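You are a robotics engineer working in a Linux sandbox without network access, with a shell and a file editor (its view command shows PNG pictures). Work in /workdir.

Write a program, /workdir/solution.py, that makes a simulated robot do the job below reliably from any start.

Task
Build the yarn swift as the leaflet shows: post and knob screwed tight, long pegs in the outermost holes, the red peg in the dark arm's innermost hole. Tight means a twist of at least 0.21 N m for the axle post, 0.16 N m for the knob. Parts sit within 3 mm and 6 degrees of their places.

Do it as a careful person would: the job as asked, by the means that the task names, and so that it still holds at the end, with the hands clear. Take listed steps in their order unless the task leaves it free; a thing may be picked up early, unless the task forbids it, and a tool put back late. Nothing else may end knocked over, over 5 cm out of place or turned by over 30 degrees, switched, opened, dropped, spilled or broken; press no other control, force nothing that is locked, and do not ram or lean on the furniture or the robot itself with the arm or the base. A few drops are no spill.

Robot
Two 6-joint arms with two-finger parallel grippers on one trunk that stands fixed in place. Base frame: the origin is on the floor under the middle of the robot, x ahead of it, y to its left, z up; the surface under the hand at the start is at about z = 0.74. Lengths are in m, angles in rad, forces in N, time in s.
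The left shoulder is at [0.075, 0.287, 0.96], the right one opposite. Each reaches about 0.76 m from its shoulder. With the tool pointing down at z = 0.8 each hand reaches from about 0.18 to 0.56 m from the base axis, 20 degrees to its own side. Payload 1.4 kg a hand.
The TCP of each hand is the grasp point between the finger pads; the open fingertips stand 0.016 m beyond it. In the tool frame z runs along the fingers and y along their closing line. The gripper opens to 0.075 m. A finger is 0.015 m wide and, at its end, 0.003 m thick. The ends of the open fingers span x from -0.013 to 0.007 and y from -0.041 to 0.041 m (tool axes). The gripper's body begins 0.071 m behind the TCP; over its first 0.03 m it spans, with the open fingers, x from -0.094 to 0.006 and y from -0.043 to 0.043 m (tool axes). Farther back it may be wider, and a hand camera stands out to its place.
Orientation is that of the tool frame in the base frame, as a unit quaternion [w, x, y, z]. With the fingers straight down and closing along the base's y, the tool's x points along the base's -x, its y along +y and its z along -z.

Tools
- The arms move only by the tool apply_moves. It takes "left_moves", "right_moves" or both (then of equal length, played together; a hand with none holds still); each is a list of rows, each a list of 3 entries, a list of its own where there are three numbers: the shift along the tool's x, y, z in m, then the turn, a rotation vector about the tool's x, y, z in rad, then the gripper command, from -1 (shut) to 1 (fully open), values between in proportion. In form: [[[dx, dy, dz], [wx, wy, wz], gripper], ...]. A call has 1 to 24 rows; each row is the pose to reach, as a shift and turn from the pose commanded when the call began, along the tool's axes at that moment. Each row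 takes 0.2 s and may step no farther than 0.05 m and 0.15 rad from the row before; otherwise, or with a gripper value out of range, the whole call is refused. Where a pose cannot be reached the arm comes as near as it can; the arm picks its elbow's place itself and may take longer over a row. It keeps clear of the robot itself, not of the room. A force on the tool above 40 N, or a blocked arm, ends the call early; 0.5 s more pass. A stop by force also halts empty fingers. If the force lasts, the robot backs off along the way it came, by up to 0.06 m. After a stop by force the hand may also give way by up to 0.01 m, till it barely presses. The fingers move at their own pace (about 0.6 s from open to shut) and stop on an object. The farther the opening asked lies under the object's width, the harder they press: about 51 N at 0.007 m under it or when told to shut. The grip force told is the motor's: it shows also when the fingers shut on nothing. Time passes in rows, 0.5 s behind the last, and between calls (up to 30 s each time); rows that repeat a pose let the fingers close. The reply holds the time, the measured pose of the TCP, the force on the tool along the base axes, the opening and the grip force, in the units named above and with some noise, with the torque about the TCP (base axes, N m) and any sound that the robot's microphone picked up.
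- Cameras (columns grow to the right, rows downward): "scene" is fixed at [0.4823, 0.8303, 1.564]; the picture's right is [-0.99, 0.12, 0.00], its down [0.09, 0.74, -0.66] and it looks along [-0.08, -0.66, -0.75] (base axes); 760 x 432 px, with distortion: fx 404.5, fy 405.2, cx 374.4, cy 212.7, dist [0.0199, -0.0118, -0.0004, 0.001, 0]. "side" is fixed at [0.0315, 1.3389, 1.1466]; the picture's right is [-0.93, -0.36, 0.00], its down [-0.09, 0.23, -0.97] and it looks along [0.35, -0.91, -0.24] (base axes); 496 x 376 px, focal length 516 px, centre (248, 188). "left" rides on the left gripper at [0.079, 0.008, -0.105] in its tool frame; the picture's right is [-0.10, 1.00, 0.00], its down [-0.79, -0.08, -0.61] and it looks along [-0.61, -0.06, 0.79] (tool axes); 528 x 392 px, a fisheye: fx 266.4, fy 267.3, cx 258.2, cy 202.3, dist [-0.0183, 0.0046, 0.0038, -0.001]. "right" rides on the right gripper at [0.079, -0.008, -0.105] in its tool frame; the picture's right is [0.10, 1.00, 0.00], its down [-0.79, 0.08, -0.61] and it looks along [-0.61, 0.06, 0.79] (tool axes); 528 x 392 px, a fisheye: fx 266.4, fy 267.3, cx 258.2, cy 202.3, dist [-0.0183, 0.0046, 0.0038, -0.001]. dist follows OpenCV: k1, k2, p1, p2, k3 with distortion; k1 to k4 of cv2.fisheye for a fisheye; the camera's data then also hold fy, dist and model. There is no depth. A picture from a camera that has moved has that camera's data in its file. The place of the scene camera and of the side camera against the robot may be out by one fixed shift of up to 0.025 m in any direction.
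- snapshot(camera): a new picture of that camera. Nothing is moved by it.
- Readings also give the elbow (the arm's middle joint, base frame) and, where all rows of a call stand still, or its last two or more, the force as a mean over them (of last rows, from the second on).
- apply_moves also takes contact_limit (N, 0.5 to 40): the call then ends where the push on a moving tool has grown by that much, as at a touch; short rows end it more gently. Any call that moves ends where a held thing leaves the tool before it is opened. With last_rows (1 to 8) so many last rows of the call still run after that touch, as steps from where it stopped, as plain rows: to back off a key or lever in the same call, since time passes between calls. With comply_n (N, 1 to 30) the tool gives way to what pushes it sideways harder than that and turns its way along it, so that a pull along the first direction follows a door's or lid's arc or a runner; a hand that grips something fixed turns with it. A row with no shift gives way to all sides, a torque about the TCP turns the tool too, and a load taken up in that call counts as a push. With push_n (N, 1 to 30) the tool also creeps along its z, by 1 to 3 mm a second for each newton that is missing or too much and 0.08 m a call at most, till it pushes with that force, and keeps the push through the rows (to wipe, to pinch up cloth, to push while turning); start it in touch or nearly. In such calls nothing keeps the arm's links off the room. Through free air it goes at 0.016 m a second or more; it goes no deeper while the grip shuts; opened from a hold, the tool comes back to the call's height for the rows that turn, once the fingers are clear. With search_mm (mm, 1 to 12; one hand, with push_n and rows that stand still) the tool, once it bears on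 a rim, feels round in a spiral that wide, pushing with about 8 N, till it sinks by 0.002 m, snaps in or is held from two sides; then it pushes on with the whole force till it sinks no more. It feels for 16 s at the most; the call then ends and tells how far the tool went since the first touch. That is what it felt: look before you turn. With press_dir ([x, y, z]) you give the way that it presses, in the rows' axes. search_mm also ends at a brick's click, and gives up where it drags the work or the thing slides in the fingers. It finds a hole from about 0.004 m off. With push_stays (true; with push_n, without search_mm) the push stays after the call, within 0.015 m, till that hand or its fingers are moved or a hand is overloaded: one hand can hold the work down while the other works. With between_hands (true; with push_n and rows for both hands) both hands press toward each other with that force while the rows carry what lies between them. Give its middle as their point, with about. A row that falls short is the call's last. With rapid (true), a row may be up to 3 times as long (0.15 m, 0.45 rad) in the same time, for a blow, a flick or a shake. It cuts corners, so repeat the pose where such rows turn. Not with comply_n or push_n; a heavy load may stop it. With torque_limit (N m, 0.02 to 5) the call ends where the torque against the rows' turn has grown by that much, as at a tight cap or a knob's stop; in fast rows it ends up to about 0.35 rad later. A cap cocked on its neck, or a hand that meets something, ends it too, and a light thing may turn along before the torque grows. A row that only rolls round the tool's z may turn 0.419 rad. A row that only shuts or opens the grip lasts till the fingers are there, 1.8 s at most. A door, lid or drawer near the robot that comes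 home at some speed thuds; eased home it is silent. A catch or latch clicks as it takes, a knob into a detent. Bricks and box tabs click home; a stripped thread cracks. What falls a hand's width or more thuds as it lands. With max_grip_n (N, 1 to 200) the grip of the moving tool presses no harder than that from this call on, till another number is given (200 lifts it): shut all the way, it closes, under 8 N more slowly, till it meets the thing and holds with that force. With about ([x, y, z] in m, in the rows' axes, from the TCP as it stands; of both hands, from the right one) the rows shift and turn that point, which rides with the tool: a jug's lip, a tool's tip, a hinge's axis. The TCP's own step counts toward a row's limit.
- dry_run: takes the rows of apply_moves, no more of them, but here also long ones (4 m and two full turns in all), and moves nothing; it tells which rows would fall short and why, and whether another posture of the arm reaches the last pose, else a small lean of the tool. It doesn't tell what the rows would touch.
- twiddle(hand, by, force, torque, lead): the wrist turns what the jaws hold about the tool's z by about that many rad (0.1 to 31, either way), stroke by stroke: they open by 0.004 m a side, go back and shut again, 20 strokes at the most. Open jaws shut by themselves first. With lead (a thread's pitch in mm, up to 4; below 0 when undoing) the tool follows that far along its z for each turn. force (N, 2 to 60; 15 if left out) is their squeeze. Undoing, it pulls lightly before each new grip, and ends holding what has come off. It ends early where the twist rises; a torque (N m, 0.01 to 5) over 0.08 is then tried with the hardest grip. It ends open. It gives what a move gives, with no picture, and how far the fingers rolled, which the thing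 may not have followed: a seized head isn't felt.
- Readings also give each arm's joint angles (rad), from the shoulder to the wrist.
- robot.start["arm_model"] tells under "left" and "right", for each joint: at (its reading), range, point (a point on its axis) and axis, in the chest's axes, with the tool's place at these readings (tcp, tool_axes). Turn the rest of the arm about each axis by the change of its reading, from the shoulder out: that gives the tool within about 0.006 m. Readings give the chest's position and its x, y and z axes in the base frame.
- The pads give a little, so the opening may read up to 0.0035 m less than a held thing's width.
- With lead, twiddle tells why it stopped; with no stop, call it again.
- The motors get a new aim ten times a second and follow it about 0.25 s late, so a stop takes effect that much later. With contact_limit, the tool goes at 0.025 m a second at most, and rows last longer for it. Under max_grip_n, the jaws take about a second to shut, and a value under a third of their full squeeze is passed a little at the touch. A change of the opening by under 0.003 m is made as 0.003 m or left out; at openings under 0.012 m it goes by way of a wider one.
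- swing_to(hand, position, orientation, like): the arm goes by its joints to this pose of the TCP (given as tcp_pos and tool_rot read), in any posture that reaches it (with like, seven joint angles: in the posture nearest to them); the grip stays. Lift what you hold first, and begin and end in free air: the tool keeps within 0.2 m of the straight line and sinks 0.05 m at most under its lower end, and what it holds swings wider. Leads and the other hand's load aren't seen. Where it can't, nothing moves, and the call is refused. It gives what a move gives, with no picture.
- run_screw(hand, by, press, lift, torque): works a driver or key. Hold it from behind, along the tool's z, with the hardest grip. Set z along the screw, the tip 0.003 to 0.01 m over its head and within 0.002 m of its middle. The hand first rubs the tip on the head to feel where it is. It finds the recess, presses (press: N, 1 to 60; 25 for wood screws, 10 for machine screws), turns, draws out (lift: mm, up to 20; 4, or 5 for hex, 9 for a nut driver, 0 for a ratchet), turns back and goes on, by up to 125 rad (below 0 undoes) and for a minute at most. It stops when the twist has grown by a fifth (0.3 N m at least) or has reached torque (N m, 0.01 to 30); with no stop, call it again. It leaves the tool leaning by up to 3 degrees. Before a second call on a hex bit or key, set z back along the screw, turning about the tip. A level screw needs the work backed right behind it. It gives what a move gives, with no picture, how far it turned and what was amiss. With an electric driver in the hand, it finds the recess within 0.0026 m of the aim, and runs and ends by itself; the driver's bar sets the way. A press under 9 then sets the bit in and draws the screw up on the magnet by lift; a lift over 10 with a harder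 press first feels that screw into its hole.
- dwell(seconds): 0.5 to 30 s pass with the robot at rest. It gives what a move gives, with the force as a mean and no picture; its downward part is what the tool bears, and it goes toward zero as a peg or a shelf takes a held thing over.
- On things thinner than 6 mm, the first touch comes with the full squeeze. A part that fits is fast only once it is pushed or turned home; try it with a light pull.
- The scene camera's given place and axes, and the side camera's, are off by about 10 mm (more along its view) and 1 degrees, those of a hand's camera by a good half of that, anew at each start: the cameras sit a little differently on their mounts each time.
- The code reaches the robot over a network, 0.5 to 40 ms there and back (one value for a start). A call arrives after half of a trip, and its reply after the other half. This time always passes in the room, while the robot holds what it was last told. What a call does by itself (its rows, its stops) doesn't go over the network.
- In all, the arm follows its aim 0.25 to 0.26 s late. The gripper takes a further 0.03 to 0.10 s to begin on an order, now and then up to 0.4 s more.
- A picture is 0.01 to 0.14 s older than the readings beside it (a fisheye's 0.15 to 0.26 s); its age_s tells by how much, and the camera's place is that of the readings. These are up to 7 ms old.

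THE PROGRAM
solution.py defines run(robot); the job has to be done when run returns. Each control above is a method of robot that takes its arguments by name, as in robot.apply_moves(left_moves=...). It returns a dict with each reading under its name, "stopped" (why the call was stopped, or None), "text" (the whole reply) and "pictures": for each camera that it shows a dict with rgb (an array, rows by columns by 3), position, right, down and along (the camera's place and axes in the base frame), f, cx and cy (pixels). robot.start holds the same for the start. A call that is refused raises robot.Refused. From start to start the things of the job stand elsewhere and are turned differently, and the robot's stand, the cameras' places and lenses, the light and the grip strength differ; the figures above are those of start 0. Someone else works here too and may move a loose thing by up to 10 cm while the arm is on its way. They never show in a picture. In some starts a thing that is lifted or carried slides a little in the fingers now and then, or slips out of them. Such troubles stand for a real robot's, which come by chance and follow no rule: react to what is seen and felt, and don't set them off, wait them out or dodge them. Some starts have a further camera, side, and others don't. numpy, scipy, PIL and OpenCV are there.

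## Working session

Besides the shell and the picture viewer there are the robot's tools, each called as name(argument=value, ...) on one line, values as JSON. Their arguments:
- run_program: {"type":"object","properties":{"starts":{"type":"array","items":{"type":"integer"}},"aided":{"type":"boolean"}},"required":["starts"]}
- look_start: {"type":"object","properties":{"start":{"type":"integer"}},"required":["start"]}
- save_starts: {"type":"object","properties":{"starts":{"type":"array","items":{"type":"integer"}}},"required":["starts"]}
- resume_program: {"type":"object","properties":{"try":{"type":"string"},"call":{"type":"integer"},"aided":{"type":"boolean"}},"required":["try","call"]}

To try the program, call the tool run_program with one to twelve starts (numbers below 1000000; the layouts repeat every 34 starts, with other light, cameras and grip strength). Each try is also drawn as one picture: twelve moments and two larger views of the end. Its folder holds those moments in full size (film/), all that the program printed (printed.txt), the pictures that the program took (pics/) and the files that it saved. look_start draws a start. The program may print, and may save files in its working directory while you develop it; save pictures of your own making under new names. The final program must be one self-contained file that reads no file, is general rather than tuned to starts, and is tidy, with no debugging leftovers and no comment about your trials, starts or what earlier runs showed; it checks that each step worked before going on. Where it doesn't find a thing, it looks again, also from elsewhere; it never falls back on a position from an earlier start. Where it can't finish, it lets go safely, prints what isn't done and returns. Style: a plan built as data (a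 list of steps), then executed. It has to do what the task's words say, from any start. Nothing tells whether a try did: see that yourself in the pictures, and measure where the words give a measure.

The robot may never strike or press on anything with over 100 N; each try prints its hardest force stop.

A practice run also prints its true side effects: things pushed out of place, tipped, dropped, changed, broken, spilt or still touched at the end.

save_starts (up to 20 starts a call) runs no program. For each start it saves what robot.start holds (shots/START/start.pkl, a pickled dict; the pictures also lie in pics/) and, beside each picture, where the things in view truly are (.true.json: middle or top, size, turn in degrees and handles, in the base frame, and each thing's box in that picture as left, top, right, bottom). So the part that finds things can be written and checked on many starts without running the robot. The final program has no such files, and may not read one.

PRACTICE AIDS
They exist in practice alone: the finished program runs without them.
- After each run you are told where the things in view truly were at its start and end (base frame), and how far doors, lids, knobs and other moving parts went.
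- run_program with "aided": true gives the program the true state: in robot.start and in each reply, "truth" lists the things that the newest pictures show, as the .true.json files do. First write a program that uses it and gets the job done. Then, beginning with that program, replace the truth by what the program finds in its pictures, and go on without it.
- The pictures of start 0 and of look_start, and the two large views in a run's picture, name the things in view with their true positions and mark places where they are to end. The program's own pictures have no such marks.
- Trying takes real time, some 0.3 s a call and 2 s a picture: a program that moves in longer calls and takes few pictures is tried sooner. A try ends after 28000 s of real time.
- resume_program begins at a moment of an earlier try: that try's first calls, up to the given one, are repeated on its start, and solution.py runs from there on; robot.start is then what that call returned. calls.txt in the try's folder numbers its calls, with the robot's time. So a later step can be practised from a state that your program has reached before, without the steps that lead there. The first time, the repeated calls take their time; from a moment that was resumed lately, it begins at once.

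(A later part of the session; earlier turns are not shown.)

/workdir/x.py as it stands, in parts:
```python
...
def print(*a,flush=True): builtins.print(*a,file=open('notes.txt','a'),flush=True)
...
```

View /workdir/runs/047_start139/film.png

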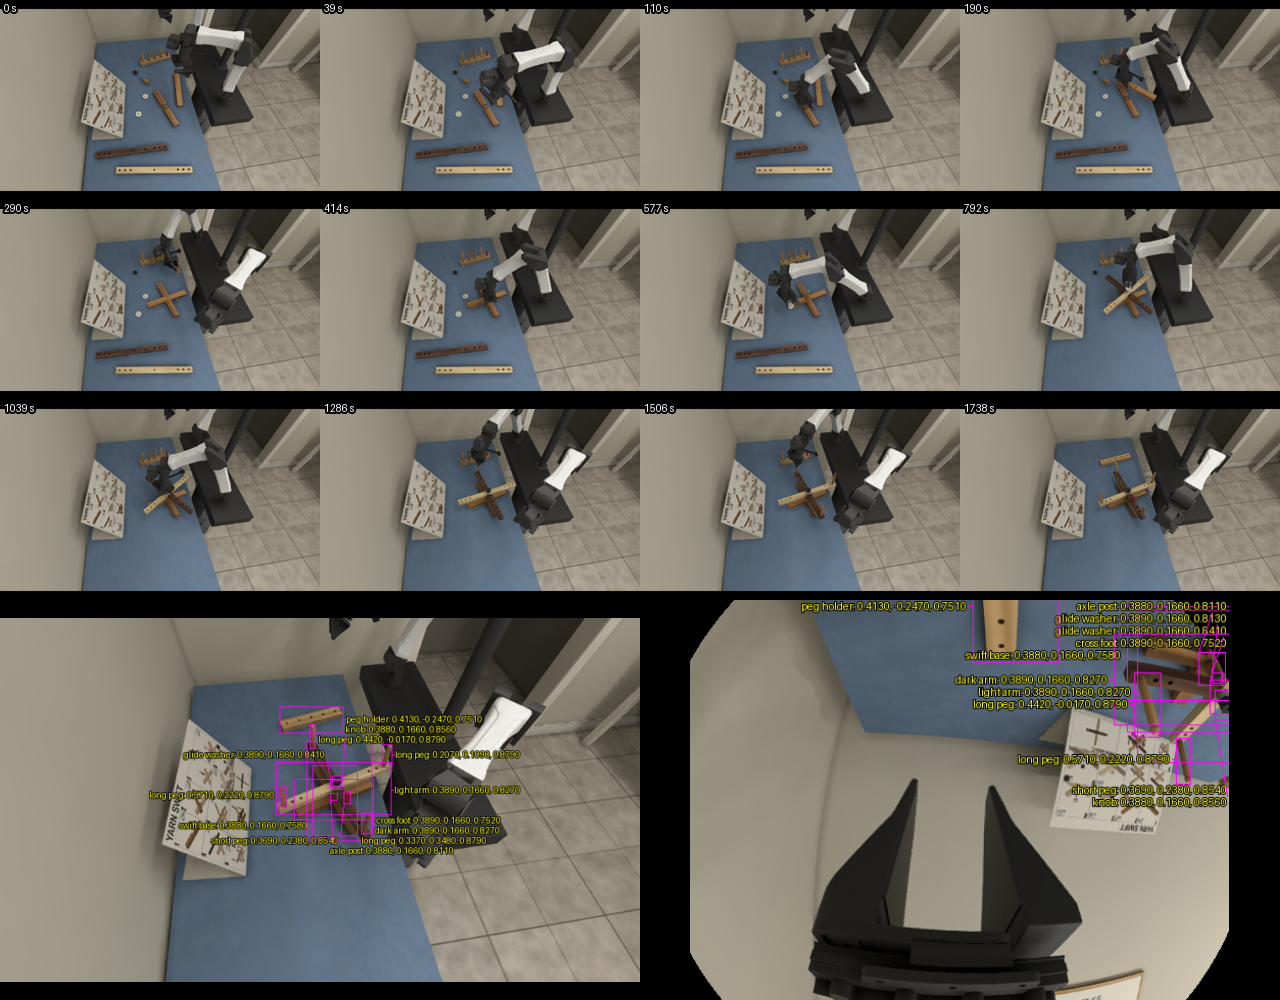

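View /workdir/runs/047_start141/film.png

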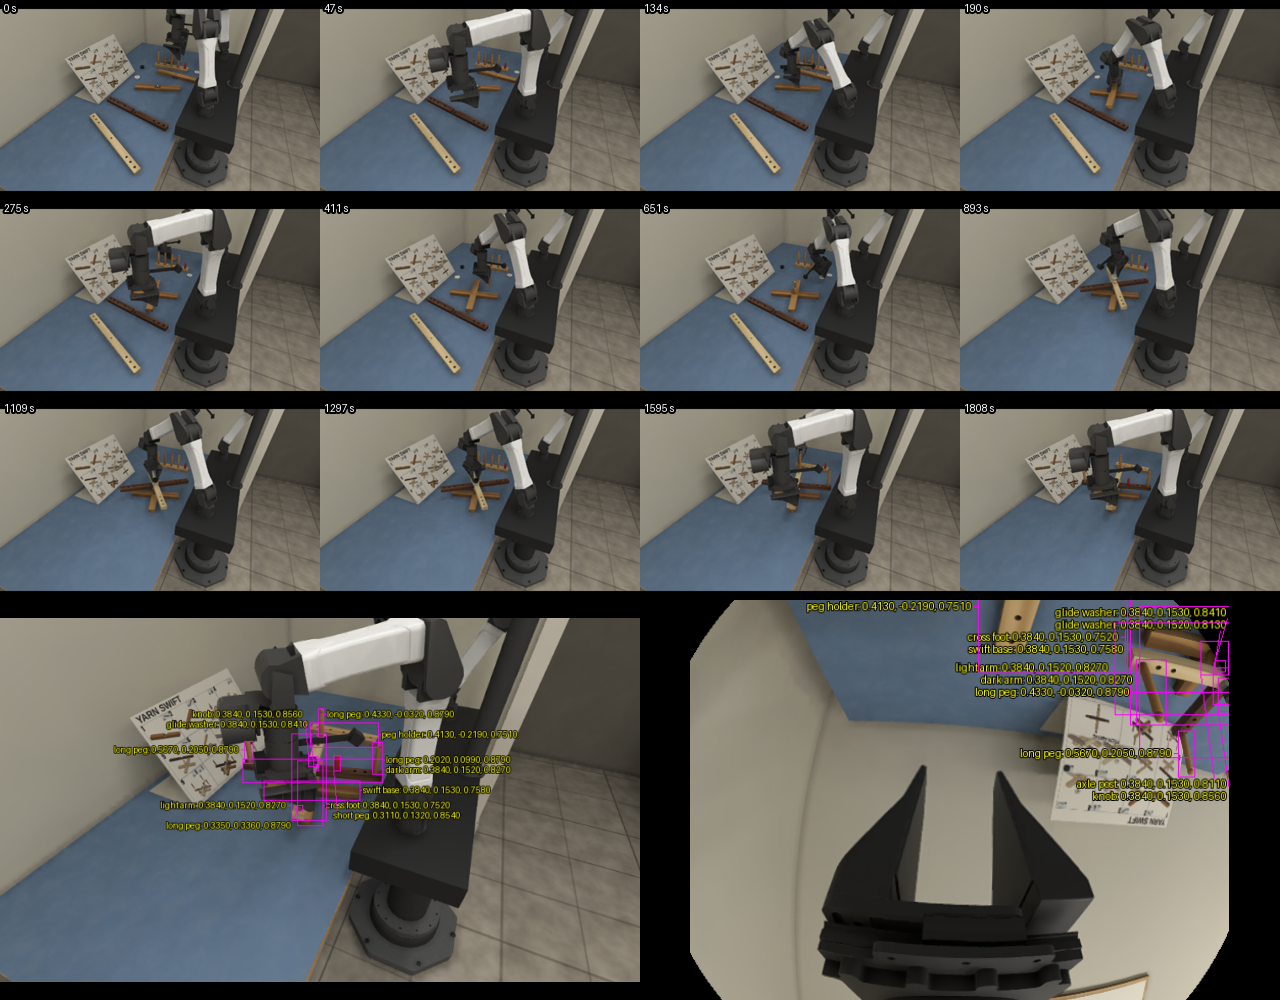

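```bash
cd /workdir && ls runs/047_start139/pics | head -30; ls runs/047_start139/pics | wc -l; ls runs/047_start141/pics | wc -l; sed -n 1425,1450p solution.py; sed -n 75,175p runs/047_start141/calls.txt | tr '\n' ';'
```

```text
000_left.json
000_left.png
000_right.json
000_right.png
000_scene.json
000_scene.png
000_side.json
000_side.png
006_left.json
006_left.png
008_left.json
008_left.png
011_left.json
011_left.png
014_left.json
014_left.png
016_left.json
016_left.png
019_left.json
019_left.png
023_left.json
023_left.png
027_right.json
027_right.png
030_right.json
030_right.png
032_right.json
032_right.png
036_right.json
036_right.png
324
348
            self.take(getattr(self.robot, control)(**arguments))
        except self.robot.Refused as refusal:
            raise Trouble(f"{control} was refused: {refusal}") from refusal
        return self.reply

    def picture(self, arm):
        picture = self.robot.snapshot(camera=arm.name)["pictures"][arm.name]
        return View(picture, arm, self.world.other(arm))

    def resync(self, arm):
        self.aims[arm] = forward(arm.side, arm.joints)[0]

    def send(self, arm, aims, **options):
        """Plays frames, given as the tool is read, as rows. Tells whether all were played."""
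        for first in range(0, len(aims), ROWS_PER_CALL):
            batch = aims[first:first + ROWS_PER_CALL]
            steps = inv(self.aims[arm]) @ batch
            grip = -1 if arm in self.shut else 2 * self.openings[arm] / FULL_GAP - 1
            rows = [[step[:3, 3].tolist(), rotvec(step).tolist(), grip] for step in steps]
            reply = self.call("apply_moves", **{f"{arm.name}_moves": rows}, **options)
            self.aims[arm] = batch[-1]
            if reply["stopped"] or "out of reach" in reply["text"] or "leant on" in reply["text"]:
                self.resync(arm)
                return False
        return True

75 189.7 s apply_moves;76 191.3 s apply_moves;77 191.3 s snapshot;78 193.1 s apply_moves;79 195.2 s apply_moves;80 196.7 s apply_moves;81 196.8 s snapshot;82 198.5 s apply_moves;83 200.8 s apply_moves;84 202.5 s apply_moves;85 202.6 s snapshot;86 204.3 s apply_moves;87 206.6 s apply_moves;88 208.8 s apply_moves;89 210.3 s apply_moves;90 210.3 s snapshot;91 212.1 s apply_moves;92 214.4 s apply_moves;93 215.9 s apply_moves;94 215.9 s snapshot;95 217.7 s apply_moves;96 220.0 s apply_moves;97 221.6 s apply_moves;98 221.6 s snapshot;99 223.3 s apply_moves;100 225.7 s apply_moves;101 227.4 s apply_moves;102 227.4 s snapshot;103 229.2 s apply_moves;104 231.5 s apply_moves;105 233.2 s apply_moves;106 233.3 s snapshot;107 235.0 s apply_moves;108 237.5 s apply_moves;109 239.3 s apply_moves;110 240.6 s apply_moves;111 242.1 s apply_moves;112 242.2 s snapshot;113 260.9 s apply_moves;114 263.8 s apply_moves;115 263.8 s snapshot;116 265.9 s apply_moves;117 266.0 s snapshot;118 268.1 s apply_moves;119 269.8 s apply_moves;120 271.6 s apply_moves;121 273.7 s apply_moves;122 274.8 s apply_moves;123 276.4 s apply_moves;124 279.3 s apply_moves;125 279.3 s snapshot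;126 293.9 s apply_moves;127 293.9 s snapshot;128 296.2 s apply_moves;129 296.2 s snapshot;130 298.2 s apply_moves;131 300.0 s apply_moves;132 301.3 s apply_moves;133 303.5 s apply_moves;134 303.5 s snapshot;135 309.4 s apply_moves;136 314.7 s apply_moves;137 317.6 s apply_moves;138 317.7 s snapshot;139 320.2 s apply_moves;140 322.8 s apply_moves;141 324.1 s apply_moves;142 325.6 s apply_moves;143 325.7 s snapshot;144 336.0 s apply_moves;145 342.0 s apply_moves;146 342.7 s apply_moves;147 342.7 s snapshot;148 345.1 s apply_moves;149 345.1 s snapshot;150 347.4 s apply_moves;151 348.9 s apply_moves;152 350.2 s apply_moves;153 352.4 s apply_moves;154 352.4 s snapshot;155 358.7 s apply_moves;156 364.0 s apply_moves;157 366.9 s apply_moves;158 366.9 s snapshot;159 370.8 s apply_moves;160 373.2 s apply_moves;161 374.5 s apply_moves;162 376.4 s apply_moves;163 376.5 s snapshot;164 386.0 s apply_moves;165 388.7 s apply_moves;166 388.7 s snapshot;167 392.0 s apply_moves;168 392.0 s snapshot;169 394.1 s apply_moves;170 395.8 s apply_moves;171 397.1 s apply_moves;172 399.9 s apply_moves;173 399.9 s snapshot;174 405.7 s apply_moves;175 411.1 s apply_moves;
```

```bash
cd /workdir && cat > /tmp/mont.py <<'E'
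import sys, glob, os, cv2, numpy as np
def mont(run, lo, hi, out):
    snaps=[l.split() for l in open(f'{run}/calls.txt') if 'snapshot' in l]
    pics=[p for p in sorted(glob.glob(f'{run}/pics/*.png'), key=lambda p:int(os.path.basename(p).split('_')[0])) if not os.path.basename(p).startswith('000')]
    print(run,len(snaps),len(pics))
    tiles=[]
    for s,p in zip(snaps,pics):
        if lo<=float(s[1])<=hi:
            im=cv2.resize(cv2.imread(p),(352,261))
            cv2.putText(im,f'{s[1]}s {os.path.basename(p)[:-4]}',(4,16),0,0.55,(0,255,255),2)
            tiles.append(im)
    tiles=tiles[:16]
    while len(tiles)%4: tiles.append(np.zeros_like(tiles[0]))
    cv2.imwrite(out,np.vstack([np.hstack(tiles[i:i+4]) for i in range(0,len(tiles),4)]))
mont('runs/047_start139',100,185,'/tmp/m139.png')
mont('runs/047_start141',260,420,'/tmp/m141.png')
E
python3 /tmp/mont.py
```

```text
runs/047_start139 158 158
runs/047_start141 170 170
```

View /tmp/m139.png

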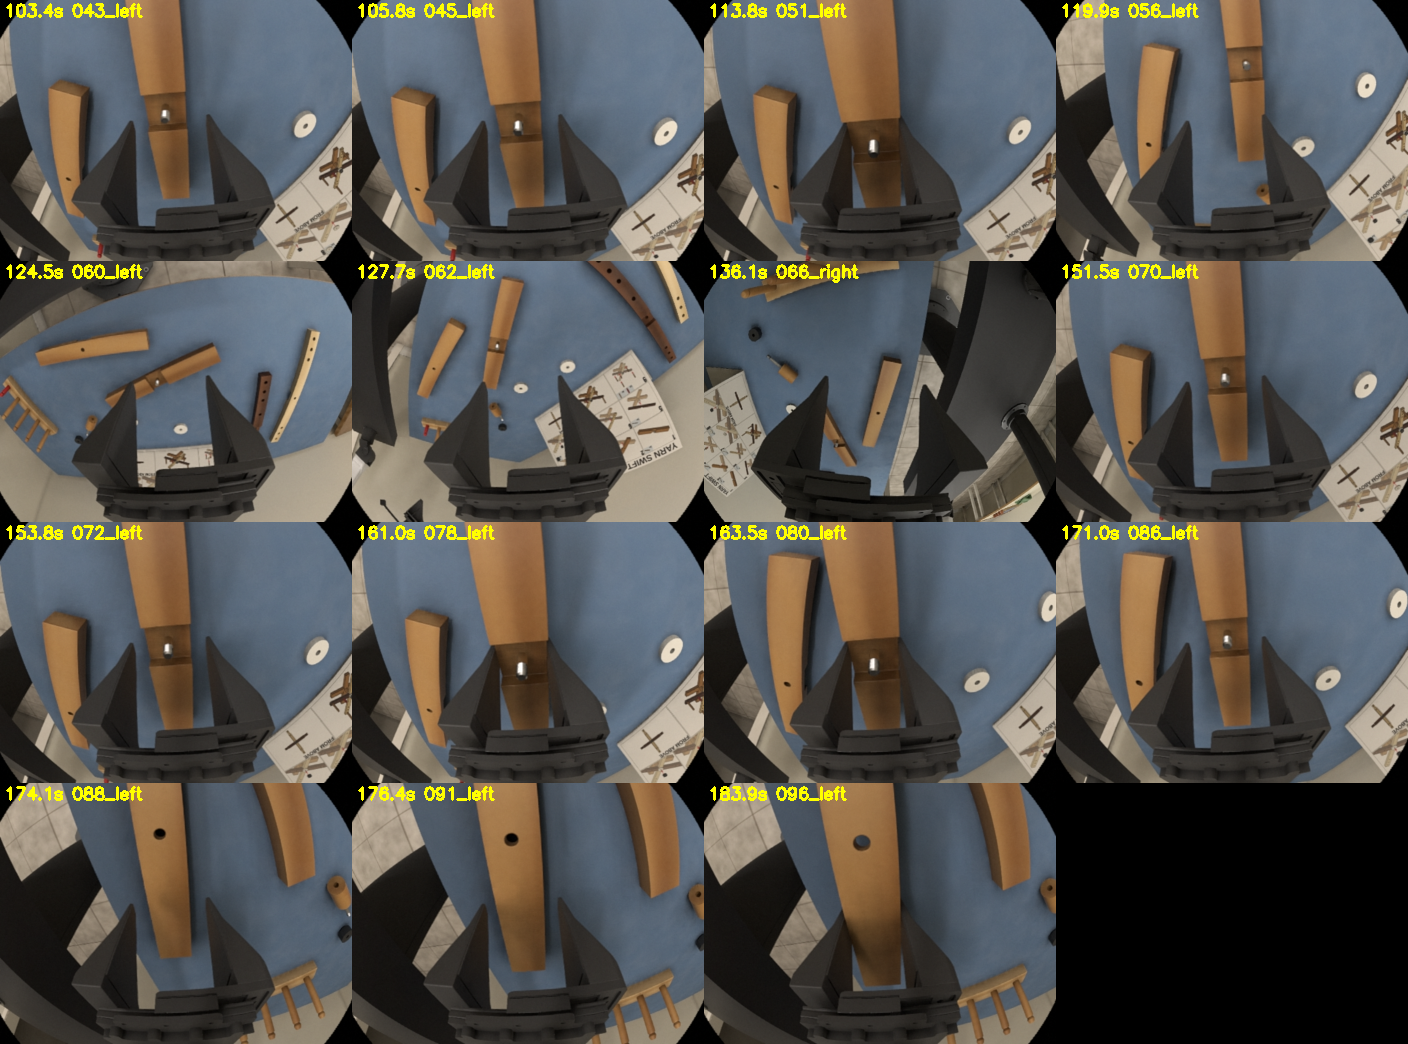

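View /tmp/m141.png

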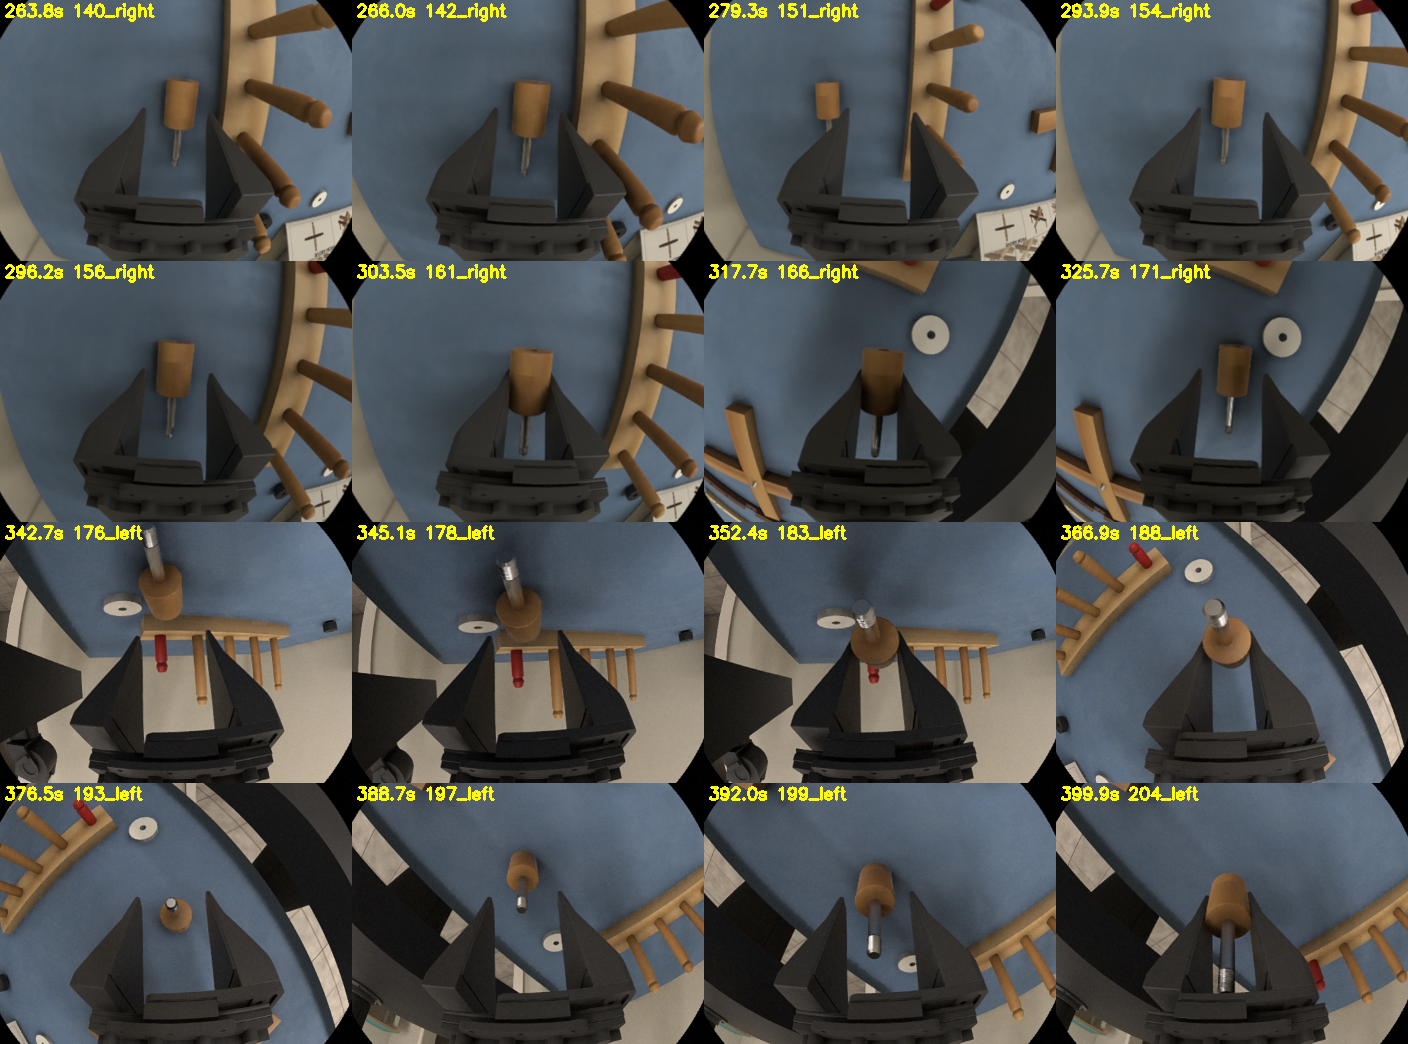

